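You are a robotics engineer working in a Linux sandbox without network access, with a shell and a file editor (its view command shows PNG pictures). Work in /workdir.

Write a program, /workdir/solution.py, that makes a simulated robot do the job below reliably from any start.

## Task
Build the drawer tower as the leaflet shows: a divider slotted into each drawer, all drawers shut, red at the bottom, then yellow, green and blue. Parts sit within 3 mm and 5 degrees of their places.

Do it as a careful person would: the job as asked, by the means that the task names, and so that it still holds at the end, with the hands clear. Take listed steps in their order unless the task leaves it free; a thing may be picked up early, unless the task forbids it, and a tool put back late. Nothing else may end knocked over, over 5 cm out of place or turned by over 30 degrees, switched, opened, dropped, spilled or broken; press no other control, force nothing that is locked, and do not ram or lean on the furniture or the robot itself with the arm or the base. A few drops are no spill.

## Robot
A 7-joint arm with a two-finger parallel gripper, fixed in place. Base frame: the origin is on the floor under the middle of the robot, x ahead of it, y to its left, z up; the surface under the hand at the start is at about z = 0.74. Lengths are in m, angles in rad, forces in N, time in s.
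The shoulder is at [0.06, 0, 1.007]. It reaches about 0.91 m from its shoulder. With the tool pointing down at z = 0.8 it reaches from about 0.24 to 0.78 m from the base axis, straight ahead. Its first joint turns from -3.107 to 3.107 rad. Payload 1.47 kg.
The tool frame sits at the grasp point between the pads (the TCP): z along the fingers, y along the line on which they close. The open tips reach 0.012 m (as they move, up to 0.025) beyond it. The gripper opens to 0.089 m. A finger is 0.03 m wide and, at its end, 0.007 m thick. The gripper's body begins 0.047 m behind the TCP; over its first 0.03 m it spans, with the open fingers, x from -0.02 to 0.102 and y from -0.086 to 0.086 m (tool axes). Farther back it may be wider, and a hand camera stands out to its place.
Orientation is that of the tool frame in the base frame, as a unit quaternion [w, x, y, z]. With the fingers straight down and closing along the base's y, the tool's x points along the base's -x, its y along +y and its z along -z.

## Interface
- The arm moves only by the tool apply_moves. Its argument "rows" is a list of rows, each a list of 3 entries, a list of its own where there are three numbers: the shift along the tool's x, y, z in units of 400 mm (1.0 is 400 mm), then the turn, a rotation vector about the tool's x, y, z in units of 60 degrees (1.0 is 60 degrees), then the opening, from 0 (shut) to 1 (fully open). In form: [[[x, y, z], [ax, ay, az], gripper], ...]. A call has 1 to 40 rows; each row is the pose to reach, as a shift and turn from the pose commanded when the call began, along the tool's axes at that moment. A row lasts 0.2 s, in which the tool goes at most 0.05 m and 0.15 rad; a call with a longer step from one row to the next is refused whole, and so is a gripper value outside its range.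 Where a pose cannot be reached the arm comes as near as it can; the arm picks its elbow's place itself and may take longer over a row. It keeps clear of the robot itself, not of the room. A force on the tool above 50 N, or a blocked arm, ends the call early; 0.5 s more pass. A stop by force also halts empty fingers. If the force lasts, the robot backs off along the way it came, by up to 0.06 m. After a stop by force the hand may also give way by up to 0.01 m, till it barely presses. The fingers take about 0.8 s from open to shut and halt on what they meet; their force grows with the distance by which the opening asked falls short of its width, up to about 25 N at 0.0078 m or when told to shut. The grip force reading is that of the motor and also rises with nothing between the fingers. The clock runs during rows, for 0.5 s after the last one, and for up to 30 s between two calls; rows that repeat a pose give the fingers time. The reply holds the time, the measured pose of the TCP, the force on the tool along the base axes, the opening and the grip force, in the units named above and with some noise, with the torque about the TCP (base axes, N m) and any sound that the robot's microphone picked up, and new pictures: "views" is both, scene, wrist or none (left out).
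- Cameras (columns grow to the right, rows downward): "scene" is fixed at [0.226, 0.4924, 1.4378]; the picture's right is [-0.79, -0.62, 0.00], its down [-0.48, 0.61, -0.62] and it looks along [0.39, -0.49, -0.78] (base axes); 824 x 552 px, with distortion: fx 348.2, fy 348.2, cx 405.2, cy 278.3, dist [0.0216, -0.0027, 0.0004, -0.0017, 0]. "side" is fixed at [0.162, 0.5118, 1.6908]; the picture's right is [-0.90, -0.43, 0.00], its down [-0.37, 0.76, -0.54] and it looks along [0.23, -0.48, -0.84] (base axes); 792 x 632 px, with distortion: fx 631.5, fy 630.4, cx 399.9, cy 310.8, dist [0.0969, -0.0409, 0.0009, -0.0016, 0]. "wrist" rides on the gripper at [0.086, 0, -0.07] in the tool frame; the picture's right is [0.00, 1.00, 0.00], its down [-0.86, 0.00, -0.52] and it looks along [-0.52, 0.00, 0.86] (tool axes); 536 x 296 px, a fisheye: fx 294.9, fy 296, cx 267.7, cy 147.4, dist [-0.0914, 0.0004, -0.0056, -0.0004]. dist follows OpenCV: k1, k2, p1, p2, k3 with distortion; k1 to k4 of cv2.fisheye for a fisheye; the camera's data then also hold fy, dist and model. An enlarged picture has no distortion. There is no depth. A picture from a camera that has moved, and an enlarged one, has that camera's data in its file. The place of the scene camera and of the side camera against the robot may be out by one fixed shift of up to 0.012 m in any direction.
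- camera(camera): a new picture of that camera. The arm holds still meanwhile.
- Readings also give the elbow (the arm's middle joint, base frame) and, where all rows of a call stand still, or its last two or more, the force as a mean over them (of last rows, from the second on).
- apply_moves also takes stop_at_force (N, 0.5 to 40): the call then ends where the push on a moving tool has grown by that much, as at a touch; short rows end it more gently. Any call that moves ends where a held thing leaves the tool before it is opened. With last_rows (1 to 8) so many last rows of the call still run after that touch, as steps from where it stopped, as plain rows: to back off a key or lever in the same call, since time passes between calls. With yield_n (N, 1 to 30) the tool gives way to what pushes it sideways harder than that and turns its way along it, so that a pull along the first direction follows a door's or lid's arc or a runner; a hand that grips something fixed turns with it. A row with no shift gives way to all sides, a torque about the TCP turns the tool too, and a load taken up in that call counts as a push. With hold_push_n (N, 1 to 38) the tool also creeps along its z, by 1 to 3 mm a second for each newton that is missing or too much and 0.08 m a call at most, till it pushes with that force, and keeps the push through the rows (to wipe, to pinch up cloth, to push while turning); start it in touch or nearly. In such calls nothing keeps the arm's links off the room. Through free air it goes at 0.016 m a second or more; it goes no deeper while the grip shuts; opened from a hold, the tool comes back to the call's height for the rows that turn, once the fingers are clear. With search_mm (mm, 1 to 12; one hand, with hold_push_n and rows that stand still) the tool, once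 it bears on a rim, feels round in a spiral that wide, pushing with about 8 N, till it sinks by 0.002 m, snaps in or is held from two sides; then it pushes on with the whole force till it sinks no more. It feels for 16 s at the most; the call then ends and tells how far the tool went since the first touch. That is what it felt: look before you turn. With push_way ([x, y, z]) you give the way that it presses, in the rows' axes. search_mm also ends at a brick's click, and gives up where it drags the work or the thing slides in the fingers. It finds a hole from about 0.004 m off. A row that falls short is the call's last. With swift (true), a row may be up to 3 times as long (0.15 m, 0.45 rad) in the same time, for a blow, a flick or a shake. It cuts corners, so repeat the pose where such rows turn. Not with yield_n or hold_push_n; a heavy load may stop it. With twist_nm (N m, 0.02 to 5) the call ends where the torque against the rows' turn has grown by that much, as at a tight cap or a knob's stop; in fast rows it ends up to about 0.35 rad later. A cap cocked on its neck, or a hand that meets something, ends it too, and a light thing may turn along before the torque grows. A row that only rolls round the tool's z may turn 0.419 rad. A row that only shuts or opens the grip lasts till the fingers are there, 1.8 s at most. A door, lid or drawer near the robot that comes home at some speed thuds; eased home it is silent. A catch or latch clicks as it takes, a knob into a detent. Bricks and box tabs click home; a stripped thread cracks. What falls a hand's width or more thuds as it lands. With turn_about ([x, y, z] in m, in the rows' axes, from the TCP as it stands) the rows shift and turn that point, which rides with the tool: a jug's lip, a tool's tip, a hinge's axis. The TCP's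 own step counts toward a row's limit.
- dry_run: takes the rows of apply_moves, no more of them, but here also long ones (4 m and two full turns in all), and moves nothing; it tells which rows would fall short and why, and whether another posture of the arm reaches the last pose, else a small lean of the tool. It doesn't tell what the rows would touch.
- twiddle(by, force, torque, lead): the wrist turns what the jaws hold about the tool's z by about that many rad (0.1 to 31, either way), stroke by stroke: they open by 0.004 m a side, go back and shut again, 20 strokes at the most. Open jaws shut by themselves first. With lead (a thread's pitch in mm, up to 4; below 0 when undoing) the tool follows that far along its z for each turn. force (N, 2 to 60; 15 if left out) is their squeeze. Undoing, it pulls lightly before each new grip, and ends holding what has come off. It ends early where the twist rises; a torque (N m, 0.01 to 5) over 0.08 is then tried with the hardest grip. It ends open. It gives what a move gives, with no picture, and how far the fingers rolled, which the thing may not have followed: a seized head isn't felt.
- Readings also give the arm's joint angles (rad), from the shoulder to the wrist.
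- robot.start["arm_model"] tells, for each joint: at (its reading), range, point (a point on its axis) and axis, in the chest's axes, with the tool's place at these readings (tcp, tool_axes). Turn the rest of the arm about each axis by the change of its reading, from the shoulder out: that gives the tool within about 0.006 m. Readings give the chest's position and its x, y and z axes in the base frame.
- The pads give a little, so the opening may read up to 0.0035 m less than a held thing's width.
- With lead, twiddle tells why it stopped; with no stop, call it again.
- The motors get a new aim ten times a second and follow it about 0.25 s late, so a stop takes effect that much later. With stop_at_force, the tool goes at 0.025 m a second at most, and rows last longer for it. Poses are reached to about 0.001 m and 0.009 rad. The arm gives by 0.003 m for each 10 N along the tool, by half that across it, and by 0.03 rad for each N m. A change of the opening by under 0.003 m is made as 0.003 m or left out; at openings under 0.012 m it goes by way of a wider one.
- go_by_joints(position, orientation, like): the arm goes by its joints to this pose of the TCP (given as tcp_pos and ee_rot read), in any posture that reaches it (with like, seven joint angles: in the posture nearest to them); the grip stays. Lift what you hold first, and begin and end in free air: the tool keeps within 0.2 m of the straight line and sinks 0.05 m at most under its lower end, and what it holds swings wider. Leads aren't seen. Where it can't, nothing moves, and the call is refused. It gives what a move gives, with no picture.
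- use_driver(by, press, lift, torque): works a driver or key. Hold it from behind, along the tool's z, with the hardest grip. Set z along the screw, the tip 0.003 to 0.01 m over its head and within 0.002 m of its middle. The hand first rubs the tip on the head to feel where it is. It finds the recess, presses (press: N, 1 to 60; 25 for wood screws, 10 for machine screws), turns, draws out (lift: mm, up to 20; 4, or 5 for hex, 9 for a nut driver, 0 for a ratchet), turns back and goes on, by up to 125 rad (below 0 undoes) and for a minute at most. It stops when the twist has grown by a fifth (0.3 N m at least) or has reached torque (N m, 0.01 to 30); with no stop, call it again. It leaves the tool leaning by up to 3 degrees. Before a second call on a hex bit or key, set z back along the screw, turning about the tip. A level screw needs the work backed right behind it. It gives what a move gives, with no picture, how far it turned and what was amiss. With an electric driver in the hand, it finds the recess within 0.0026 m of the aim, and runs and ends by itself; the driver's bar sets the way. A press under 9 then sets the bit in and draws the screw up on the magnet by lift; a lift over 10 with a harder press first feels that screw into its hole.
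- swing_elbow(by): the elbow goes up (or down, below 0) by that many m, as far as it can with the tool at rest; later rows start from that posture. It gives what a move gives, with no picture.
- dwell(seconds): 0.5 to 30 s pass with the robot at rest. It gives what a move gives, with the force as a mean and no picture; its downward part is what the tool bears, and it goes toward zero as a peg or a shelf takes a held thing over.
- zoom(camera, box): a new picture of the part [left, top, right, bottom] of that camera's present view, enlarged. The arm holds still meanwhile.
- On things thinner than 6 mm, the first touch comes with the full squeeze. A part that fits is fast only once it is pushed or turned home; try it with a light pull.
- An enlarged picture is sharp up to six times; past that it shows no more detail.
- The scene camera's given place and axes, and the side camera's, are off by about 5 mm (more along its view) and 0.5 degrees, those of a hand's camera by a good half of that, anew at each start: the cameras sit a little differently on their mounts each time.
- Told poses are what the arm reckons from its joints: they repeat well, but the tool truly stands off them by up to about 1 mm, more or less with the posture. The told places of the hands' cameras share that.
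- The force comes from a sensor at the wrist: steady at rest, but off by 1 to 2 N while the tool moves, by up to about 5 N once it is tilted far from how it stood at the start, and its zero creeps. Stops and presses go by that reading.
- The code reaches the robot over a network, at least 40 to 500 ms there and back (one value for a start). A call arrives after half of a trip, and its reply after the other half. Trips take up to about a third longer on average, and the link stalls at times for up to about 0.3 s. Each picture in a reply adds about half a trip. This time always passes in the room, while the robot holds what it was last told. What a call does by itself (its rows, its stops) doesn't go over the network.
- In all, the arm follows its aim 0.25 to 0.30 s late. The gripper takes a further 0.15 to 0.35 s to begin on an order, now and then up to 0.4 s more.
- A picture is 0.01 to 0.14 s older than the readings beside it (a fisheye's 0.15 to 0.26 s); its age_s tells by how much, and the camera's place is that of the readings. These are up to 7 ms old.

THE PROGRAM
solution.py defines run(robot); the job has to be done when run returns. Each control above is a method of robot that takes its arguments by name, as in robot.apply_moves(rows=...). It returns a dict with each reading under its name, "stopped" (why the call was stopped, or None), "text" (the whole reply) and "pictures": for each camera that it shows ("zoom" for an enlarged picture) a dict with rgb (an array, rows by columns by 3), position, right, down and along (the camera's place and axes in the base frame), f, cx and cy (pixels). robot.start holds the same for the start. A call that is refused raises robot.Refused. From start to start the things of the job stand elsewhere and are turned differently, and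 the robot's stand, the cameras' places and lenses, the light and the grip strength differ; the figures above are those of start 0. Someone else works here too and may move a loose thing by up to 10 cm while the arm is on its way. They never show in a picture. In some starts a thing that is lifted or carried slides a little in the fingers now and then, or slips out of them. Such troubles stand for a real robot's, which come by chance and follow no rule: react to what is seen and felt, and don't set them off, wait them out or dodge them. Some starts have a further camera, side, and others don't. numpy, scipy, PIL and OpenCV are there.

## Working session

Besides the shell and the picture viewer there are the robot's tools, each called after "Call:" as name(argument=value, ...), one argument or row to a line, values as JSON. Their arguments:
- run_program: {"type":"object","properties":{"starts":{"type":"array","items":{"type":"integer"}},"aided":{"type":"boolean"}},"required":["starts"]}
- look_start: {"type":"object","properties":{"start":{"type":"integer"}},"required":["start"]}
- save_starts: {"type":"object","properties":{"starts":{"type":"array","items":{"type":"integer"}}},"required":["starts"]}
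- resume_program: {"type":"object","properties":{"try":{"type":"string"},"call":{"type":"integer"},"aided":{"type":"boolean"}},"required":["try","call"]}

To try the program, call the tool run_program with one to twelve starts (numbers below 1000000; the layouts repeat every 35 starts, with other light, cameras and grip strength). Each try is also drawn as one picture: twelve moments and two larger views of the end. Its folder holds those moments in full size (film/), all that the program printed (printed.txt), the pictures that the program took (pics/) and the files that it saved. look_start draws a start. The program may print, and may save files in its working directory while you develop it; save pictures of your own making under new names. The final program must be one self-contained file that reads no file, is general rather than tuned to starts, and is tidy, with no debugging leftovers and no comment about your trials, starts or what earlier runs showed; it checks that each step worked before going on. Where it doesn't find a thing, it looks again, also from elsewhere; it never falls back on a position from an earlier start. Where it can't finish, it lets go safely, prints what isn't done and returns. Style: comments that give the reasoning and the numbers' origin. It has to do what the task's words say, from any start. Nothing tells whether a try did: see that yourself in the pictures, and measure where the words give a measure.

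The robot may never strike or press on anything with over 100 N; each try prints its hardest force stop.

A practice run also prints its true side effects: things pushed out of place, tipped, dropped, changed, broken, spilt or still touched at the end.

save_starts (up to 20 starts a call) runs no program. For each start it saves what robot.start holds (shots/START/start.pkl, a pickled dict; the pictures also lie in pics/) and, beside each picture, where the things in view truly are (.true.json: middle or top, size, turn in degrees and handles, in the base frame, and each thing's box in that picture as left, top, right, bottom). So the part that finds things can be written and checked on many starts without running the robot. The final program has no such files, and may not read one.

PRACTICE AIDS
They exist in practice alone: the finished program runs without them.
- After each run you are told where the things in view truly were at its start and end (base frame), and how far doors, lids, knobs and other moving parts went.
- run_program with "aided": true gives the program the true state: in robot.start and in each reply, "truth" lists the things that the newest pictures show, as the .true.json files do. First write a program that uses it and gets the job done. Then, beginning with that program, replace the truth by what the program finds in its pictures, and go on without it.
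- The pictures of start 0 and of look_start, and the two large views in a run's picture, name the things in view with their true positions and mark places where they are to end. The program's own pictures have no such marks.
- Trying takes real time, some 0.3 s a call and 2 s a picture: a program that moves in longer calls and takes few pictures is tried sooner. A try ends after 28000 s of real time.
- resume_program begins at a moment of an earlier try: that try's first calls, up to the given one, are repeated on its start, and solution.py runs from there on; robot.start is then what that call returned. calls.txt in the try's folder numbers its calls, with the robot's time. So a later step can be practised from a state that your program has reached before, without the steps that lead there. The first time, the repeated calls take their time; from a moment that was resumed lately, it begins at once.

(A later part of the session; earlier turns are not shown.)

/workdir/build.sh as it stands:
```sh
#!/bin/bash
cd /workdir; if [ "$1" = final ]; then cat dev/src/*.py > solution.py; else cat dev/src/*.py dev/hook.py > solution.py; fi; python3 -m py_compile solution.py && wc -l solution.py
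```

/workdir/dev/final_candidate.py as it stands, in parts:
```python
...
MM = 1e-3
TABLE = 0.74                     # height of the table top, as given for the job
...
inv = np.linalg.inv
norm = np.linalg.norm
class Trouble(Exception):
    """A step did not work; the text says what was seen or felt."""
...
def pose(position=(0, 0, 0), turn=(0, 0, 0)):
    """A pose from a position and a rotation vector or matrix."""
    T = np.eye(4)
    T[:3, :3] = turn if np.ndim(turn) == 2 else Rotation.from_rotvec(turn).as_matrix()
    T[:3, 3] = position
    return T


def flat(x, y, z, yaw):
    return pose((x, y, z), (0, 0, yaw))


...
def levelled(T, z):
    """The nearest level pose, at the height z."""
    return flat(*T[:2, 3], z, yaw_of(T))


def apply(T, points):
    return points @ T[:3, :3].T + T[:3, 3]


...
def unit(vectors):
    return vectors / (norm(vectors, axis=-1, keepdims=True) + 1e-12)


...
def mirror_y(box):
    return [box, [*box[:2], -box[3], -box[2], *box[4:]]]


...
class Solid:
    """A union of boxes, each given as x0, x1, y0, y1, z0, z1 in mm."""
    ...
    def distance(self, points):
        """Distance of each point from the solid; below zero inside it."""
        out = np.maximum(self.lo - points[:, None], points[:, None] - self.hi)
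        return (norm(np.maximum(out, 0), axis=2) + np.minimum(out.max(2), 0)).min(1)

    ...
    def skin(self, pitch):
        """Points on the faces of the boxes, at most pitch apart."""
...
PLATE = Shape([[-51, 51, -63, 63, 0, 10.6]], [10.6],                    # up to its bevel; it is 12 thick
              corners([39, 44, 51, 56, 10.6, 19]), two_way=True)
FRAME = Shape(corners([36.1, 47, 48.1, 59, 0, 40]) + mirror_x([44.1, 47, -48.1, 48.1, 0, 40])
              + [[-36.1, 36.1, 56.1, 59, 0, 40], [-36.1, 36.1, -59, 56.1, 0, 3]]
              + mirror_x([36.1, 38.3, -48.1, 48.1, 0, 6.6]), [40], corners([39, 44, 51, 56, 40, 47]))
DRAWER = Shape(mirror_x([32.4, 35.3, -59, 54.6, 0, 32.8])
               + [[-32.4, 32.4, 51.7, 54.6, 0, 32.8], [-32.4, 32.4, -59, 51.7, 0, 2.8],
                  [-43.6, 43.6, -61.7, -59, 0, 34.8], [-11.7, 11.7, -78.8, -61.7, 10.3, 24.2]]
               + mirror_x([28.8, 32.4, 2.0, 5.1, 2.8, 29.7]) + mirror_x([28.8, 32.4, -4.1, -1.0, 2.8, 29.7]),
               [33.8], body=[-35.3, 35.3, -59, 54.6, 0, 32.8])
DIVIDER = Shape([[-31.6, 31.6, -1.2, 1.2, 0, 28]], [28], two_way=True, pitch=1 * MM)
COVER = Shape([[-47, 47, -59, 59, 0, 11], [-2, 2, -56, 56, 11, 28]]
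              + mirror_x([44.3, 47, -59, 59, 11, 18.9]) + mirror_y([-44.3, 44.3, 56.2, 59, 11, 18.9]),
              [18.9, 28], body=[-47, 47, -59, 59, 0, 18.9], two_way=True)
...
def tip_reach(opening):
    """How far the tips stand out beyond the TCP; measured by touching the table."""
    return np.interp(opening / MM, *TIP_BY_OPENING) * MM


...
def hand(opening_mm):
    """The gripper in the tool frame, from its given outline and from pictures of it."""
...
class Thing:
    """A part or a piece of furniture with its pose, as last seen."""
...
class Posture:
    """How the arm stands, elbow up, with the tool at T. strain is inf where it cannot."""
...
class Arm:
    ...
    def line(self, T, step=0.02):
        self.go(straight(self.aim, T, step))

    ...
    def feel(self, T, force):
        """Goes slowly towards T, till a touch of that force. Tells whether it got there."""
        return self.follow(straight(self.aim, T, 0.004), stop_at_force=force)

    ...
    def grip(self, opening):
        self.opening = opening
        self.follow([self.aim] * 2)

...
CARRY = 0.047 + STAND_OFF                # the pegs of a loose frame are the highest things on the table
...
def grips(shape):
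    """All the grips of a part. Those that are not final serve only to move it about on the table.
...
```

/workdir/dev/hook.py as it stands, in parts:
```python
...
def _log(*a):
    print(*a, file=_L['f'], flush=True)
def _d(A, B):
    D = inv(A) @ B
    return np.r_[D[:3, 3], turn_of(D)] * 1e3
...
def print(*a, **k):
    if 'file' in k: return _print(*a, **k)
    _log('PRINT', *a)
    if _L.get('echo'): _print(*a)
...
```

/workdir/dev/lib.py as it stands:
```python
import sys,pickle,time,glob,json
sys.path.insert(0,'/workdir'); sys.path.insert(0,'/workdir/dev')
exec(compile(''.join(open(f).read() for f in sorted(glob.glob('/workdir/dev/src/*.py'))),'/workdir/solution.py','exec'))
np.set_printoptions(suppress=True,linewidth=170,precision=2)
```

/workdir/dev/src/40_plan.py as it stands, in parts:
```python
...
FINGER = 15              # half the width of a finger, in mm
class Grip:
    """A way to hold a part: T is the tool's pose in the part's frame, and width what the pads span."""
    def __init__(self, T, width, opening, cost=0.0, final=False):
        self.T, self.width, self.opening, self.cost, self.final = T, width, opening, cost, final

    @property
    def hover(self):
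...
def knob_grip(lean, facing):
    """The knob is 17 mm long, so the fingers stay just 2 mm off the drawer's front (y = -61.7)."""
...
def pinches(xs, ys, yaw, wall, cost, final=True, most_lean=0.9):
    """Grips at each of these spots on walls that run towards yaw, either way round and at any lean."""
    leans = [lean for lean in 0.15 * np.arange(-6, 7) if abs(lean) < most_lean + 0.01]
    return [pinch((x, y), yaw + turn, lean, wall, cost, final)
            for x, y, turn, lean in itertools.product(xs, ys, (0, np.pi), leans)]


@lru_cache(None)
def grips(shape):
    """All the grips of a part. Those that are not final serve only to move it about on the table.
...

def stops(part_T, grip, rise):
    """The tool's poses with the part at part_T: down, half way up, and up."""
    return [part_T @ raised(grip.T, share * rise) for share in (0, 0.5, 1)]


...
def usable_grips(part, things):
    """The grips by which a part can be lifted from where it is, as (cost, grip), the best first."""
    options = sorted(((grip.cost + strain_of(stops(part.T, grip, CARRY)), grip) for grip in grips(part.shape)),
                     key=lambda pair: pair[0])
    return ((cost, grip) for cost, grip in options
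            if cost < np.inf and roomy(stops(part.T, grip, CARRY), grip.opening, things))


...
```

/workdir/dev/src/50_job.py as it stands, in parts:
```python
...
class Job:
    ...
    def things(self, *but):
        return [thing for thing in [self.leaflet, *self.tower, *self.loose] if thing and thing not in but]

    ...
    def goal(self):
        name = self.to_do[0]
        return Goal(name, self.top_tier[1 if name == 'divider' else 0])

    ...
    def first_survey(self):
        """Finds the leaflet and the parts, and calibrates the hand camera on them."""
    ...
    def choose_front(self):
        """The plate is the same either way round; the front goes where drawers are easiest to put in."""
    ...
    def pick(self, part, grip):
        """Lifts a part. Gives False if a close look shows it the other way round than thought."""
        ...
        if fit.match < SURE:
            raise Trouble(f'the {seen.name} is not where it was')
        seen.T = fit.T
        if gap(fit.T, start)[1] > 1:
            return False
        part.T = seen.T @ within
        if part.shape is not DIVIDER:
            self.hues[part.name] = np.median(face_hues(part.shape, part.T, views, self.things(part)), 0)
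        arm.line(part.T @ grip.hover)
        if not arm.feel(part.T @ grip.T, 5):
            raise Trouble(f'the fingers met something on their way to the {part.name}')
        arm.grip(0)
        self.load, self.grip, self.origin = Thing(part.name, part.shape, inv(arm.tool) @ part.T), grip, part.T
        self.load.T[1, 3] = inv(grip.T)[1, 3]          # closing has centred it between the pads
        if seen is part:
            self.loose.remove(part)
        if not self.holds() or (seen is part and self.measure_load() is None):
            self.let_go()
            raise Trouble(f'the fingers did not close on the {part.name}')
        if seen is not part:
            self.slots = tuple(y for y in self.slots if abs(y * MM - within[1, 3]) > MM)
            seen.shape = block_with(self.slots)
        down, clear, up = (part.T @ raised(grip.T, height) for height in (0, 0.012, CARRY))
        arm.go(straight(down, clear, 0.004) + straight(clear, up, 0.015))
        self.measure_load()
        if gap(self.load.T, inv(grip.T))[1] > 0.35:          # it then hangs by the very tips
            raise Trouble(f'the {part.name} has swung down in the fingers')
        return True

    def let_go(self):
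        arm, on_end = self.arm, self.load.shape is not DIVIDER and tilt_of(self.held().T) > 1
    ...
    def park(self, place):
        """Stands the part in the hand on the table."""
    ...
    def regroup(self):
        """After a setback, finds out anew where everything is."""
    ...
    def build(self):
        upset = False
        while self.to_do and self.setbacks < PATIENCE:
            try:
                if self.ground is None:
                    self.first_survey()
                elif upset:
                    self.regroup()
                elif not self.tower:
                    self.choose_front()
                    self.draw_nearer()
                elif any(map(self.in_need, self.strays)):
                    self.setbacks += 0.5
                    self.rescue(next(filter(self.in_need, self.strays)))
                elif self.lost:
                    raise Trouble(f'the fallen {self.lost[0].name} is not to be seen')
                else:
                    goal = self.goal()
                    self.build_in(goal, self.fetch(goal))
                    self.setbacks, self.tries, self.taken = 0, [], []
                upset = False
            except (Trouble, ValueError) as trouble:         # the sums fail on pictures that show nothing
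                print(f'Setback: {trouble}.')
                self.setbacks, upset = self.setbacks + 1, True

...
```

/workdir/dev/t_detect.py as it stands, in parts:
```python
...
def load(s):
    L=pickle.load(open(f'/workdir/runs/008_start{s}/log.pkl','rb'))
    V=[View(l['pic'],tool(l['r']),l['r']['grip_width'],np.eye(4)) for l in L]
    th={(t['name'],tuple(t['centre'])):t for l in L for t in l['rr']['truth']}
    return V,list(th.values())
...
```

```bash
cd /workdir
grep -E "^> draw_nearer|draw_nearer n=|^  M " runs/040_start26/log.txt | head -14 | sed -E "s/^  M .*(\('plate'[^)]*\)).*/  M \1/; s/ j3.*//" | cut -c1-130; cat > dev/t_own.py <<'E'
from lib import *
import collections
for name,shape in (('frame',FRAME),('drawer',DRAWER),('cover',COVER)):
    rows=collections.OrderedDict()
    for g in grips(shape):
        w=int(round(g.width/MM))
        # the pads 1 mm off the wall, and open
        d=[]
        for o in (w+7,int(round(g.opening/MM))):
            pts=Solid(hand(o).boxes[:6]).skin(1.5*MM)
            d.append(shape.distance(apply(g.T,pts)).min()/MM)
        # closed: what other than the wall is near the pads' swept faces
        tip=tip_reach(g.width)/MM
        sw=Solid(mirror_y([-15,15,g.width/MM/2+0.3,g.opening/MM/2+7.5,tip-42,tip])).skin(1*MM)
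        P=apply(g.T,sw); m=99
        for lo,hi in zip(shape.lo,shape.hi):
            s=Solid([np.c_[lo,hi].ravel()/MM]); 
            L=apply(inv(g.T),s.hull)[:,1]
            if L.max()<g.width/2+0.25*MM and L.min()>-g.width/2-0.25*MM: continue
            m=min(m,s.distance(P).min()/MM)
        lean=np.arcsin(np.clip(-g.T[2,0],-1,1))
        t=apply(g.T,np.array([0,0,tip*MM]))/MM
        key=(round(t[0]),round(t[1]),round(t[2]),round(abs(lean),2))
        if t[0]<=0.01 or abs(g.T[0,1])<0.5: rows.setdefault(key,round(min(m,*d) if min(d)<2 else m,1))
    print(name,len(grips(shape)),' '.join(f'{k}:{v}' for k,v in rows.items() if v<3.5))
E
cd dev; OMP_NUM_THREADS=1 python3 t_own.py | sed 's/np.float64(\([^)]*\))/\1/g'
```

```text
  M ('plate', [744.0, 49.6], 89.3)
> draw_nearer cpu 33
  M ('plate', [743.4, 49.2], 89.4)
> draw_nearer cpu 51
  t=202 feel/draw_nearer n=17 z=0.7708 err [-0.3 -0.6 -0.   2.2  0.3  0.9] F [0.3, -0.3, 0.1] w 0.04
  t=205 feel/draw_nearer n=7 z=0.7709 err [ 0.4 -0.1  0.1  2.2  0.3  0.9] F [0.4, -0.4, 0.1] w 0.04
  M ('plate', [690.9, 44.5], 89.5)
> draw_nearer cpu 66
  M ('plate', [689.9, 44.7], -90.6)
  M ('plate', [689.9, 44.7], -90.6)
  M ('plate', [689.9, 44.7], -90.6)
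  M ('plate', [689.9, 44.7], -90.6)
  M ('plate', [689.9, 44.7], -90.6)
  M ('plate', [689.9, 44.7], -90.6)
frame 182 (-46, -13, 19, 0.9):0.2 (-46, -10, 18, 0.75):0.9 (-46, -8, 18, 0.6):2.9 (-46, 8, 18, 0.6):2.9 (-46, 10, 18, 0.75):0.9 (-46, 13, 19, 0.9):0.2 (-13, 58, 19, 0.9):-1.6 (13, 58, 19, 0.9):-1.6 (-46, -37, 19, 0.9):0.2 (-46, -34, 18, 0.75):0.9 (-46, -32, 18, 0.6):2.9 (-46, -19, 18, 0.45):1.5 (-46, -16, 18, 0.6):-1.6 (-46, -14, 18, 0.75):-3.2 (-46, -11, 19, 0.9):-4.7 (-46, 11, 19, 0.9):-4.7 (-46, 14, 18, 0.75):-3.2 (-46, 16, 18, 0.6):-1.6 (-46, 19, 18, 0.45):1.5 (-46, 32, 18, 0.6):2.9 (-46, 34, 18, 0.75):0.9 (-46, 37, 19, 0.9):0.2
drawer 144 (0, -88, 8, 0.3):2.0 (0, -83, 8, 0.15):2.0 (0, -79, 8, 0.0):2.0 (0, -79, 8, 0.15):2.0 (0, -78, 8, 0.3):2.0 (0, -77, 10, 0.45):2.0 (0, -76, 11, 0.6):2.0 (-34, -41, 18, 0.9):-1.0 (-34, -39, 16, 0.75):1.3 (-34, -37, 14, 0.6):3.2 (-34, -25, 14, 0.6):1.9 (-34, -23, 16, 0.75):-1.0 (-34, -21, 18, 0.9):-1.3 (-34, 18, 18, 0.9):-1.4 (-34, 20, 16, 0.75):-1.3 (-34, 22, 14, 0.6):-0.4 (-34, 23, 13, 0.45):2.1 (-34, 33, 13, 0.45):2.7 (-34, 34, 14, 0.6):0.5 (-34, 36, 16, 0.75):-1.0 (-34, 38, 18, 0.9):-1.2 (-10, 53, 18, 0.9):-0.2 (-8, 53, 16, 0.75):3.2 (-6, 53, 14, 0.6):3.2 (6, 53, 14, 0.6):3.2 (8, 53, 16, 0.75):3.2 (10, 53, 18, 0.9):-0.2
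cover 182 (0, -2, 24, 0.9):1.3 (0, -2, 23, 0.75):1.2 (0, -2, 21, 0.6):1.2 (0, -2, 19, 0.45):1.1 (0, -2, 17, 0.3):1.1 (0, -1, 15, 0.15):1.1 (0, 0, 13, 0.0):1.6 (0, 1, 15, 0.15):1.1 (0, 2, 17, 0.3):1.1 (0, 2, 19, 0.45):1.1 (0, 2, 21, 0.6):1.2 (0, 2, 23, 0.75):1.2 (0, 2, 24, 0.9):1.3 (0, -35, 24, 0.9):1.3 (0, -35, 23, 0.75):1.2 (0, -35, 21, 0.6):1.2 (0, -35, 19, 0.45):1.1 (0, -35, 17, 0.3):1.1 (0, -34, 15, 0.15):1.1 (0, -33, 13, 0.0):1.6 (0, -32, 15, 0.15):1.1 (0, -31, 17, 0.3):1.1 (0, -31, 19, 0.45):1.1 (0, -31, 21, 0.6):1.2 (0, -31, 23, 0.75):1.2 (0, -31, 24, 0.9):1.3 (0, 31, 24, 0.9):1.3 (0, 31, 23, 0.75):1.2 (0, 31, 21, 0.6):1.2 (0, 31, 19, 0.45):1.1 (0, 31, 17, 0.3):1.1 (0, 32, 15, 0.15):1.1 (0, 33, 13, 0.0):1.6 (0, 34, 15, 0.15):1.1 (0, 35, 17, 0.3):1.1 (0, 35, 19, 0.45):1.1 (0, 35, 21, 0.6):1.2 (0, 35, 23, 0.75):1.2 (0, 35, 24, 0.9):1.3 (-20, -58, 24, 0.9):-2.0 (-21, -58, 22, 0.75):-1.7 (-22, -58, 20, 0.6):-1.5 (-23, -58, 19, 0.45):-0.0 (-23, -58, 16, 0.3):0.6 (-23, -58, 14, 0.15):0.5 (-23, -58, 12, 0.0):0.5 (-24, -58, 20, 0.6):0.6 (-25, -58, 22, 0.75):0.7 (-26, -58, 24, 0.9):0.3 (-20, 58, 24, 0.9):-2.0 (-21, 58, 22, 0.75):-1.7 (-22, 58, 20, 0.6):-1.5 (-23, 58, 19, 0.45):-0.0 (-23, 58, 16, 0.3):0.6 (-23, 58, 14, 0.15):0.5 (-23, 58, 12, 0.0):0.5 (-24, 58, 20, 0.6):0.6 (-25, 58, 22, 0.75):0.7 (-26, 58, 24, 0.9):0.3 (26, -58, 24, 0.9):0.3 (25, -58, 22, 0.75):0.7 (24, -58, 20, 0.6):0.6 (23, -58, 19, 0.45):0.6 (23, -58, 16, 0.3):0.6 (23, -58, 14, 0.15):0.5 (23, -58, 12, 0.0):0.5 (22, -58, 20, 0.6):-1.5 (21, -58, 22, 0.75):-1.7 (20, -58, 24, 0.9):-2.0 (26, 58, 24, 0.9):0.3 (25, 58, 22, 0.75):0.7 (24, 58, 20, 0.6):0.6 (23, 58, 19, 0.45):0.6 (23, 58, 16, 0.3):0.6 (23, 58, 14, 0.15):0.5 (23, 58, 12, 0.0):0.5 (22, 58, 20, 0.6):-1.5 (21, 58, 22, 0.75):-1.7 (20, 58, 24, 0.9):-2.0
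```

```bash
cd /workdir; python3 - <<'E'
import glob,re,collections
st=collections.defaultdict(lambda:[0,0,0])
for f in sorted(glob.glob('runs/0[2-4]*/log.txt')):
    L=open(f).read().split('\n')
    for i,l in enumerate(L):
        m=re.match(r"> pick (cover|\w+ drawer|divider) +\('grip', array\(\[(.*?)\]\)",l)
        if m:
            g=[float(x) for x in m.group(2).split(',')]; key=(m.group(1).split()[-1],abs(round(g[0])),round(g[1]) if 'drawer' in l else abs(round(g[1])),round(g[2]))
            st[key][0]+=1
            for k in L[i+1:i+24]:
                if k.startswith('>'): break
                if 'did not close' in k: st[key][1]+=1
                if 'met something' in k: st[key][2]+=1
print('; '.join(f'{k} {v}' for k,v in sorted(st.items())))
E
cat scen.sh; sed -n 1,25p dev/scen_pull.py
```

```text
('cover', 0, 0, 38) [15, 0, 1]; ('cover', 0, 3, 39) [26, 0, 0]; ('cover', 0, 6, 40) [15, 0, 1]; ('cover', 0, 8, 41) [14, 0, 0]; ('cover', 0, 11, 41) [8, 0, 0]; ('cover', 0, 44, 41) [4, 0, 0]; ('cover', 0, 47, 41) [4, 0, 0]; ('cover', 26, 58, 38) [3, 0, 0]; ('cover', 34, 58, 40) [6, 0, 0]; ('cover', 37, 58, 41) [9, 0, 0]; ('divider', 0, 0, 38) [280, 0, 0]; ('divider', 3, 0, 38) [52, 0, 0]; ('divider', 11, 0, 40) [1, 0, 0]; ('drawer', 0, -90, 32) [1, 0, 0]; ('drawer', 0, -85, 31) [15, 0, 0]; ('drawer', 0, -82, 32) [16, 0, 0]; ('drawer', 0, -81, 31) [10, 0, 0]; ('drawer', 0, -79, 32) [317, 3, 2]; ('drawer', 6, 53, 35) [3, 0, 0]; ('drawer', 8, 53, 35) [3, 0, 0]; ('drawer', 34, -31, 38) [12, 0, 0]; ('drawer', 34, -29, 37) [2, 0, 0]; ('drawer', 34, 28, 38) [4, 0, 0]; ('drawer', 34, 30, 37) [9, 0, 0]
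#!/bin/bash
# ./scen.sh file 'VARS'
cd /workdir; (cat dev/src/*.py dev/hook.py; echo "$2"; cat dev/$1) > solution.py; python3 -m py_compile solution.py

_lower0 = Job.lower
_PULL = list(PULLS)
def _lower(self, goal, seat):
    r = _lower0(self, goal, seat)
    if goal.shape is DIVIDER and _PULL:
        d = _PULL.pop(0); _log('DROP pull', d)
        self.arm.follow([raised(self.arm.aim, 0.001)] + straight(raised(self.arm.aim, 0.001), pose(-goal.base.T[:3, 1] * d * MM) @ raised(self.arm.aim, 0.001), 0.002))
    return r
Job.lower = _lower
```

```bash
cd /workdir; cp -r dev/src dev/old/src_039; cat > dev/t_reach.py <<'E'
from lib import *
import time
for name,shape in (('frame',FRAME),('drawer',DRAWER),('cover',COVER)):
    t=time.time(); n=len(grips(shape)); t=time.time()-t
    out=[]
    for yaw in range(0,181,15):
        best=0
        for r in np.arange(0.74,0.96,0.005):
            T=flat(0.06+r,0,TABLE,np.radians(yaw-90))@pose(-shape.middle*[1,1,0])
            if next(usable_grips(Thing('',shape,T),[]),None) is None: break
            best=r
        out.append(int(round(best*1e3)))
    print(name,n,'%.2fs'%t,out)
E
cd dev; OMP_NUM_THREADS=1 python3 t_reach.py; cd ..; python3 - <<'E'
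p='dev/src/40_plan.py'; s=open(p).read()
a=s.index('@lru_cache(None)\ndef grips(shape):'); b=s.index('def stops(')
new='''def grip_choices(shape):
    """Those grips that are not final serve only to move a part about on the table.

    The ones off the middle are for parts at the edge of the arm's reach.
    """
    along = np.pi / 2
    if shape is FRAME:
        # The tips stay 7 mm over the runners, on which they would otherwise close.
        wall, sides = (40, 22, 14, 2.8, 18), (-45.6, 45.6)
        return (pinches(sides, [0], along, wall, 0) + pinches([0], [57.6], 0, wall, 0.1)
                + pinches(sides, (-20, -10, 10, 20), along, wall, 0.3, False))
    if shape is DRAWER:
        wall = (33, 20, 10, 2.9, 18)
        return ([knob_grip(0.15 * k * facing, facing) for facing in (1, -1) for k in range(-2, 5)]
                + pinches((-33.85, 33.85), (-31, 28), along, wall, 0, False)
                + pinches([0], [53.1], 0, wall, 0.2, False))
    if shape is PLATE:
        # It is too wide to grip; to pull it, both fingers go down about 8 mm behind an edge.
        edge = (12, 9, 3, 40, 40)
        return pinches((-76, 76), [0], 0, edge, 0, False) + pinches([0], (-88, 88), along, edge, 0, False)
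    if shape is COVER:
        fin, rim = (28, 15, 12.5, 3.9, 18), (19, 7, 12, 2.7, 16)
        return (pinches([0], [0], along, fin, 0) + pinches([0], (-33, 33), along, fin, 0.3, False)
                + pinches((-23, 23), (-57.65, 57.65), 0, rim, 0.5, False))
    return pinches([0], [0], 0, (28, 14, 11, 2.4, 13), 0, most_lean=0.6)


def closes_freely(shape, grip):
    """Whether the closing fingers keep an error of sight (1.5 mm) off the posts and ribs beside their wall."""
    tip, inner, outer = tip_reach(grip.width) / MM, grip.width / MM / 2, grip.opening / MM / 2 + 7.5
    swept = apply(grip.T, Solid(mirror_y([-FINGER, FINGER, inner, outer, tip - 42, tip])).skin(2 * MM))
    boxes = [Solid([box]) for box in shape.boxes]
    return all(box.distance(swept).min() > 1.5 * MM for box in boxes if box.hi[0, 2] > swept[:, 2].min()
               and np.abs(apply(inv(grip.T), box.hull)[:, 1]).max() > grip.width / 2 + 0.5 * MM)


@lru_cache(None)
def grips(shape):
    return [grip for grip in grip_choices(shape) if closes_freely(shape, grip)]


'''
open(p,'w').write(s[:a]+new+s[b:])
E
cd dev; OMP_NUM_THREADS=1 python3 t_reach.py
```

```text
frame 182 0.01s [885, 905, 900, 875, 835, 850, 860, 875, 885, 875, 900, 905, 885]
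drawer 144 0.01s [915, 910, 890, 865, 825, 850, 865, 875, 895, 880, 910, 920, 885]
cover 182 0.01s [885, 910, 890, 895, 920, 910, 895, 910, 920, 895, 890, 910, 885]
frame 270 0.74s [875, 895, 895, 870, 835, 855, 865, 875, 890, 875, 895, 895, 875]
drawer 108 0.25s [915, 910, 885, 845, 815, 840, 865, 880, 885, 870, 860, 865, 860]
cover 142 0.21s [885, 910, 890, 885, 905, 910, 895, 910, 905, 885, 890, 910, 885]
```

```bash
cd /workdir/dev; cat > t_26.py <<'E'
from lib import *
for d in (-0.004,0,0.003,0.006,0.01,0.015):
    u=unit(np.array([0.792,0.378,0]))
    T=pose(d*u)@flat(0.852,0.378,TABLE,np.radians(78))
    gs=list(usable_grips(Thing('',FRAME,T),[]))
    print(d,[(round(c,2),np.round(g.T[:3,3]*1e3).astype(int).tolist(),round(float(np.arcsin(-g.T[2,0])),2),[round(float(getattr(Posture(U),k)),3) for U in stops(T,g,CARRY)[::2] for k in ('stretch','bend')]) for c,g in gs[:2]],len(gs))
E
OMP_NUM_THREADS=1 python3 t_26.py | sed 's/np.float64(\([^)]*\))/\1/g'; cat > t_26b.py <<'E'
from lib import *
seen=set()
for g in grips(FRAME):
    t=apply(g.T,np.array([0,0,tip_reach(g.width)]))/MM
    if t[0]<-40 and g.T[1,0]>0: seen.add((round(float(np.arcsin(-g.T[2,0])),2),int(round(t[1])),int(round(t[2]))))
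print(sorted(s for s in seen if s[0]>0.4))
E
OMP_NUM_THREADS=1 python3 t_26b.py
```

```text
-0.004 [(1.29, [-46, 10, 41], -0.9, [0.64, 0.606, 0.633, 0.64]), (1.37, [-46, 19, 42], -0.75, [0.642, 0.668, 0.638, 0.727])] 4
0 [(1.32, [-46, 10, 41], -0.9, [0.643, 0.619, 0.636, 0.652]), (1.56, [-46, 20, 41], -0.9, [0.637, 0.604, 0.63, 0.639])] 2
0.003 [(1.58, [-46, 20, 41], -0.9, [0.64, 0.612, 0.633, 0.647])] 1
0.006 [(1.61, [-46, 20, 41], -0.9, [0.642, 0.621, 0.635, 0.655])] 1
0.01 [] 0
0.015 [] 0
[(0.45, -25, 21), (0.45, -15, 21), (0.45, -5, 21), (0.45, 5, 21), (0.45, 15, 21), (0.6, -26, 22), (0.6, -16, 22), (0.6, -6, 22), (0.6, 4, 22), (0.6, 14, 22), (0.75, -27, 24), (0.75, -17, 24), (0.75, -7, 24), (0.75, 3, 24), (0.9, -29, 26), (0.9, -19, 26), (0.9, -9, 26), (0.9, 1, 26)]
```

```bash
cd /workdir; python3 - <<'E'
p='dev/src/40_plan.py'; s=open(p).read()
old=s[s.index("        # The tips stay 7 mm over the runners"):s.index("    if shape is DRAWER:\n        wall = (33")]
new='''        # The tips stay 7 mm over the runners, on which they would otherwise close. The less deep
        # they go, the nearer to a post can a leaning finger come.
        wall, brim, sides = (40, 22, 14, 2.8, 18), (40, 14, 26, 2.8, 18), (-45.6, 45.6)
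        return (pinches(sides, [0], along, wall, 0) + pinches([0], [57.6], 0, wall, 0.1)
                + pinches(sides, (-20, 20), along, wall, 0.3, False)
                + pinches(sides, (-21, 21), along, brim, 0.6, False) + pinches((-12, 12), [57.6], 0, brim, 0.6, False))
'''
s=s.replace(old,new)
old=s[s.index("        wall = (33, 20, 10"):s.index("    if shape is PLATE:\n        # It is too wide")]
new='''        wall, brim, sides = (33, 20, 10, 2.9, 18), (33, 14, 19, 2.9, 18), (-33.85, 33.85)
        return ([knob_grip(0.15 * k * facing, facing) for facing in (1, -1) for k in range(-2, 5)]
                + pinches(sides, (-31, 28), along, wall, 0, False) + pinches([0], [53.1], 0, wall, 0.2, False)
                + pinches(sides, (-31, 28), along, brim, 0.6, False))
'''
s=s.replace(old,new)
open(p,'w').write(s)
E
cd dev; OMP_NUM_THREADS=1 python3 t_reach.py;  OMP_NUM_THREADS=1 python3 t_26.py | sed 's/np.float64(\([^)]*\))/\1/g'; OMP_NUM_THREADS=1 python3 t_26b.py
```

```text
frame 298 0.68s [875, 885, 885, 865, 830, 855, 865, 875, 890, 875, 885, 885, 875]
drawer 196 0.44s [915, 910, 885, 865, 825, 840, 865, 880, 885, 870, 885, 895, 890]
cover 142 0.19s [885, 910, 890, 885, 905, 910, 895, 910, 905, 885, 890, 910, 885]
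-0.004 [(1.29, [-46, 10, 41], -0.9, [0.64, 0.606, 0.633, 0.64])] 1
0 [(1.32, [-46, 10, 41], -0.9, [0.643, 0.619, 0.636, 0.652])] 1
0.003 [] 0
0.006 [] 0
0.01 [] 0
0.015 [] 0
[(0.45, -25, 21), (0.45, -23, 33), (0.45, -5, 21), (0.45, 15, 21), (0.45, 19, 33), (0.6, -26, 22), (0.6, -23, 34), (0.6, -6, 22), (0.6, 14, 22), (0.6, 19, 34), (0.75, -27, 24), (0.75, -23, 36), (0.75, -7, 24), (0.9, -29, 26), (0.9, -22, 38), (0.9, -9, 26)]
```

```bash
cd /workdir; python3 - <<'E'
p='dev/src/40_plan.py'; s=open(p).read()
old=s[s.index("                + pinches(sides, (-20, 20), along, wall, 0.3, False)"):s.index("    if shape is DRAWER:\n        wall, brim")]
new='''                + pinches(sides, (-21, -13, 13, 21), along, brim, 0.4, False))
'''
s=s.replace(old,new)
s=s.replace("[-FINGER, FINGER, inner, outer, tip - 42, tip]","[-FINGER, FINGER, inner, outer, -47, tip]")
open(p,'w').write(s)
E
cd dev; OMP_NUM_THREADS=1 python3 t_reach.py;  OMP_NUM_THREADS=1 python3 t_26.py | sed 's/np.float64(\([^)]*\))/\1/g'; OMP_NUM_THREADS=1 python3 t_26b.py; cat > t_fin.py <<'E'
from lib import *
for n,s in (('frame',FRAME),('drawer',DRAWER),('cover',COVER),('div',DIVIDER),('plate',PLATE)):
    print(n,sum(g.final for g in grip_choices(s)),sum(g.final for g in grips(s)),len(grip_choices(s)),len(grips(s)))
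E
python3 t_fin.py
```

```text
frame 266 0.90s [885, 910, 905, 880, 840, 840, 865, 875, 880, 880, 905, 910, 885]
drawer 196 0.71s [915, 910, 885, 865, 825, 840, 865, 880, 885, 870, 885, 895, 890]
cover 142 0.25s [885, 910, 890, 885, 905, 910, 895, 910, 905, 885, 890, 910, 885]
-0.004 [(1.29, [-46, 10, 41], -0.9, [0.64, 0.606, 0.633, 0.64]), (1.39, [-46, 28, 54], -0.75, [0.636, 0.648, 0.632, 0.718])] 5
0 [(1.32, [-46, 10, 41], -0.9, [0.643, 0.619, 0.636, 0.652]), (1.43, [-46, 28, 54], -0.75, [0.639, 0.666, 0.636, 0.735])] 4
0.003 [(1.46, [-46, 28, 54], -0.75, [0.642, 0.682, 0.639, 0.75]), (1.59, [-46, 31, 53], -0.9, [0.632, 0.604, 0.626, 0.644])] 3
0.006 [(1.62, [-46, 31, 53], -0.9, [0.634, 0.611, 0.628, 0.651])] 1
0.01 [(1.66, [-46, 31, 53], -0.9, [0.637, 0.621, 0.632, 0.661])] 1
0.015 [(1.71, [-46, 31, 53], -0.9, [0.641, 0.636, 0.636, 0.675])] 1
[(0.45, -23, 33), (0.45, -15, 33), (0.45, -5, 21), (0.45, 11, 33), (0.45, 19, 33), (0.6, -23, 34), (0.6, -15, 34), (0.6, -6, 22), (0.6, 11, 34), (0.6, 19, 34), (0.75, -23, 36), (0.75, -15, 36), (0.75, -7, 24), (0.75, 11, 36), (0.9, -22, 38), (0.9, -14, 38), (0.9, -9, 26), (0.9, 12, 38)]
frame 78 74 286 266
drawer 14 14 248 196
cover 26 26 182 142
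div 18 18 18 18
plate 0 0 104 104
```

```bash
cd /workdir; python3 - <<'E'
p='dev/src/40_plan.py'; s=open(p).read()
old="""        self.T, self.width, self.opening, self.cost, self.final = T, width, opening, cost, final

"""
new="""        self.T, self.width, self.opening, self.own_cost, self.final = T, width, opening, cost, final
        self.misses = 0                  # picks that failed with it, since a part of its kind was built in

    @property
    def cost(self):
        return self.own_cost + 0.2 * self.misses

"""
assert old in s; open(p,'w').write(s.replace(old,new))
p='dev/src/50_job.py'; s=open(p).read()
old="""        arm.line(part.T @ grip.hover)
        if not arm.feel(part.T @ grip.T, 5):
"""
new="""        arm.line(part.T @ grip.hover)
        grip.misses += 1                 # until the part hangs well, so that a new try goes another way
        if not arm.feel(part.T @ grip.T, 5):
"""
assert old in s; s=s.replace(old,new)
old="""            raise Trouble(f'the {part.name} has swung down in the fingers')
        return True
"""
new="""            raise Trouble(f'the {part.name} has swung down in the fingers')
        grip.misses -= 1
        return True
"""
assert old in s; s=s.replace(old,new)
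old="""                    self.setbacks, self.tries, self.taken = 0, [], []
"""
new="""                    self.setbacks, self.tries, self.taken = 0, [], []
                    for grip in grips(goal.shape):
                        grip.misses = 0
"""
assert old in s; s=s.replace(old,new)
open(p,'w').write(s)
E
cat > dev/scen_grips.py <<'E'

def _cls(shape, g):
    t = apply(g.T, np.array([0, 0, tip_reach(g.width)])) / MM
    lean = abs(float(np.arcsin(-g.T[2, 0]))); up = -g.T[:3, 2]
    side = abs(g.T[0, 1]) > 0.5
    along = t[1] * np.sign(up[1]) if side else t[0] * np.sign(up[0])
    return (int(round(abs(t[0] if side else t[1]))), int(round(along / 4)) * 4, int(round(t[2])), round(lean, 2))
def _build(self):
    self.first_survey(); self.choose_front(); done = set()
    for shape in (FRAME, COVER, DRAWER):
        while True:
            todo = [(part, g) for part in self.loose if part.shape is shape for c, g in usable_grips(part, self.things(part))
                    if _cls(shape, g)[3] in LEANS and (id(shape), _cls(shape, g)) not in done] if not done or fresh else [x for x in todo if (id(shape), _cls(shape, x[1])) not in done and x[0] in self.loose]
            fresh = False
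            if not todo: fresh = True; break
            part, g = todo[0]; done.add((id(shape), _cls(shape, g))); fresh = True
            try:
                T0 = part.T
                if self.pick(part, g):
                    w = self.arm.width; a = _d(inv(g.T), self.load.T)
                    self.park(levelled(T0, TABLE))
                    _log('DROP', part.name, _cls(shape, g), 'w %.1f' % (w * 1e3), 'slid %.1f turn %.2f' % (norm(a[:3]), norm(a[3:]) / 1e3))
            except Trouble as t:
                _log('DROP', part.name, _cls(shape, g), 'FAIL', str(t)[:70])
                try: self.regroup()
                except Trouble as t: _log('DROP regroup', t)
Job.build = _build
E
./scen.sh scen_grips.py "LEANS=(0.6,0.9)"
```

```text
(no output)
```

Call:
run_program(
  starts=[26,22],
  aided=true,
)

```text
start 26: the program ran to its end; ended at 654 s after 310 calls; force stops 0; side effects: none; picture: runs/041_start26/film.png
truly, at the start (base frame, m): weighted foot plate middle [0.743, 0.05, 0.749], turned -91.0 degrees; tier frame middle [0.573, 0.204, 0.763], turned -141.0 degrees; red stacking drawer middle [0.735, -0.192, 0.757], turned -92.0 degrees; black divider middle [0.546, -0.302, 0.758], turned -110.0 degrees; tier frame middle [0.745, 0.213, 0.763], turned -33.0 degrees; yellow stacking drawer middle [0.583, -0.013, 0.757], turned -94.0 degrees; black divider middle [0.579, -0.314, 0.758], turned -110.0 degrees; tier frame middle [0.618, 0.458, 0.763], turned 92.0 degrees; green stacking drawer middle [0.738, -0.071, 0.757], turned -87.0 degrees; black divider middle [0.613, -0.327, 0.758], turned -110.0 degrees; tier frame middle [0.852, 0.378, 0.763], turned 78.0 degrees; blue stacking drawer middle [0.578, -0.168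, 0.757], turned -85.0 degrees; black divider middle [0.647, -0.339, 0.758], turned -110.0 degrees; tower top cover middle [0.799, -0.396, 0.754], turned 150.0 degrees
truly, at the end (base frame, m): weighted foot plate middle [0.743, 0.05, 0.749], turned -91.0 degrees; tier frame middle [0.574, 0.205, 0.763], turned -141.0 degrees; red stacking drawer middle [0.736, -0.193, 0.757], turned -92.0 degrees; black divider middle [0.546, -0.302, 0.758], turned -110.0 degrees; tier frame middle [0.746, 0.213, 0.763], turned -34.0 degrees; yellow stacking drawer middle [0.584, -0.012, 0.757], turned -94.0 degrees; black divider middle [0.579, -0.314, 0.758], turned -110.0 degrees; tier frame middle [0.618, 0.459, 0.763], turned 92.0 degrees; green stacking drawer middle [0.738, -0.071, 0.757], turned -87.0 degrees; black divider middle [0.613, -0.327, 0.758], turned -110.0 degrees; tier frame middle [0.853, 0.379, 0.763], turned 78.0 degrees; blue stacking drawer middle [0.579, -0.17, 0.757], turned -85.0 degrees; black divider middle [0.647, -0.339, 0.758], turned -110.0 degrees; tower top cover middle [0.8, -0.397, 0.754], turned 149.0 degrees
truly, parts that move: door lever turns from 0 (shut) to 40 (open) degrees: -0 at the start, -0 to -0 on the way, -0 at the end

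start 22: the program ran to its end; ended at 823 s after 363 calls; force stops 0; side effects: none; picture: runs/041_start22/film.png
truly, at the start (base frame, m): weighted foot plate middle [0.658, -0.05, 0.749], turned -91.0 degrees; tier frame middle [0.551, 0.171, 0.763], turned 169.0 degrees; red stacking drawer middle [0.632, -0.288, 0.757], turned -98.0 degrees; black divider middle [0.491, -0.449, 0.758], turned -65.0 degrees; tier frame middle [0.682, 0.094, 0.763], turned 171.0 degrees; yellow stacking drawer middle [0.458, -0.141, 0.757], turned -12.0 degrees; black divider middle [0.524, -0.434, 0.758], turned -65.0 degrees; tier frame middle [0.477, 0.347, 0.763], turned -168.0 degrees; green stacking drawer middle [0.638, -0.171, 0.757], turned -87.0 degrees; black divider middle [0.556, -0.418, 0.758], turned -65.0 degrees; tier frame middle [0.673, 0.355, 0.763], turned -59.0 degrees; blue stacking drawer middle [0.47, -0.291, 0.757], turned -94.0 degrees; black divider middle [0.589, -0.403, 0.758], turned -65.0 degrees; tower top cover middle [0.757, -0.419, 0.754], turned 175.0 degrees; divider block middle [0.54, -0.426, 0.746], turned -65.0 degrees
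truly, at the end (base frame, m): weighted foot plate middle [0.658, -0.05, 0.749], turned -91.0 degrees; tier frame middle [0.551, 0.17, 0.763], turned 169.0 degrees; red stacking drawer middle [0.633, -0.29, 0.757], turned -98.0 degrees; black divider middle [0.491, -0.449, 0.758], turned -65.0 degrees; tier frame middle [0.684, 0.092, 0.763], turned 171.0 degrees; yellow stacking drawer middle [0.46, -0.143, 0.757], turned -12.0 degrees; black divider middle [0.524, -0.434, 0.758], turned -65.0 degrees; tier frame middle [0.477, 0.345, 0.763], turned -168.0 degrees; green stacking drawer middle [0.639, -0.172, 0.757], turned -87.0 degrees; black divider middle [0.556, -0.418, 0.758], turned -65.0 degrees; tier frame middle [0.673, 0.355, 0.763], turned -59.0 degrees; blue stacking drawer middle [0.47, -0.294, 0.757], turned -94.0 degrees; black divider middle [0.589, -0.403, 0.758], turned -65.0 degrees; tower top cover middle [0.758, -0.421, 0.754], turned 175.0 degrees
truly, parts that move: door lever turns from 0 (shut) to 40 (open) degrees: -0 at the start, -0 to -0 on the way, -0 at the end
```

```bash
cd /workdir; for s in 26 22; do grep ^DROP runs/041_start$s/log.txt | sed -E 's/^DROP //; s/(red|yellow|green|blue) //; s/[(),]//g; s/ slid / s/; s/ turn / t/' | tr '\n' ';'; echo; echo; done
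```

```text
frame 46 -4 22 0.6 w 2.9 s0.6 t0.00;frame 46 -8 26 0.9 w 3.3 s0.9 t0.01;frame 46 20 34 0.6 w 2.9 s0.8 t0.00;frame 58 -4 22 0.6 w 2.9 s0.6 t0.01;frame 46 -24 34 0.6 w 2.9 s1.0 t0.00;frame 46 12 38 0.9 w 2.9 s0.5 t0.00;frame 46 12 34 0.6 w 2.9 s1.1 t0.00;frame 46 -16 34 0.6 w 2.9 s0.6 t0.00;frame 46 -24 38 0.9 w 2.9 s1.1 t0.00;frame 46 -16 38 0.9 w 2.9 s1.2 t0.00;cover 58 24 20 0.6 w 3.3 s2.6 t0.00;drawer 53 -4 18 0.6 w 2.9 s0.5 t0.00;drawer 34 -32 18 0.6 w 2.9 s0.6 t0.00;drawer 34 -28 27 0.6 w 2.9 s0.4 t0.00;drawer 34 -32 27 0.6 w 2.9 s0.5 t0.01;drawer 34 -36 18 0.6 w 2.9 s1.0 t0.01;drawer 34 28 27 0.6 w 2.9 s1.0 t0.00;

frame 46 -4 22 0.6 w 2.7 s0.6 t0.00;frame 58 -4 22 0.6 w 2.7 s1.1 t0.00;frame 46 -24 34 0.6 w 3.1 s0.9 t0.01;frame 46 -16 34 0.6 w 2.7 s0.9 t0.00;frame 46 20 34 0.6 w 2.7 s0.8 t0.00;frame 46 12 34 0.6 w 3.1 s1.2 t0.00;frame 46 -8 26 0.9 w 3.1 s1.4 t0.00;frame 46 -24 38 0.9 w 3.1 s1.3 t0.00;frame 46 -16 38 0.9 w 3.1 s1.0 t0.00;frame 46 12 38 0.9 w 3.1 s1.3 t0.00;cover 58 24 20 0.6 w 3.1 s1.4 t0.00;drawer 0 76 11 0.6 w 24.1 s0.7 t0.01;drawer 34 28 18 0.6 w 2.7 s0.6 t0.00;drawer 53 -4 18 0.6 w 2.7 s0.4 t0.01;drawer 34 -32 18 0.6 w 2.7 s0.9 t0.00;drawer 34 -36 18 0.6 w 2.7 s0.7 t0.01;drawer 34 28 27 0.6 w 2.7 s0.6 t0.00;drawer 34 -28 27 0.6 w 2.7 s0.9 t0.00;drawer 34 -32 27 0.6 w 2.7 s0.7 t0.01;drawer 34 -32 31 0.9 w 2.7 s0.8 t0.00;
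```

```bash
cd /workdir; ./build.sh; awk 'length>120' dev/src/*.py
```

```text
2488 solution.py
```

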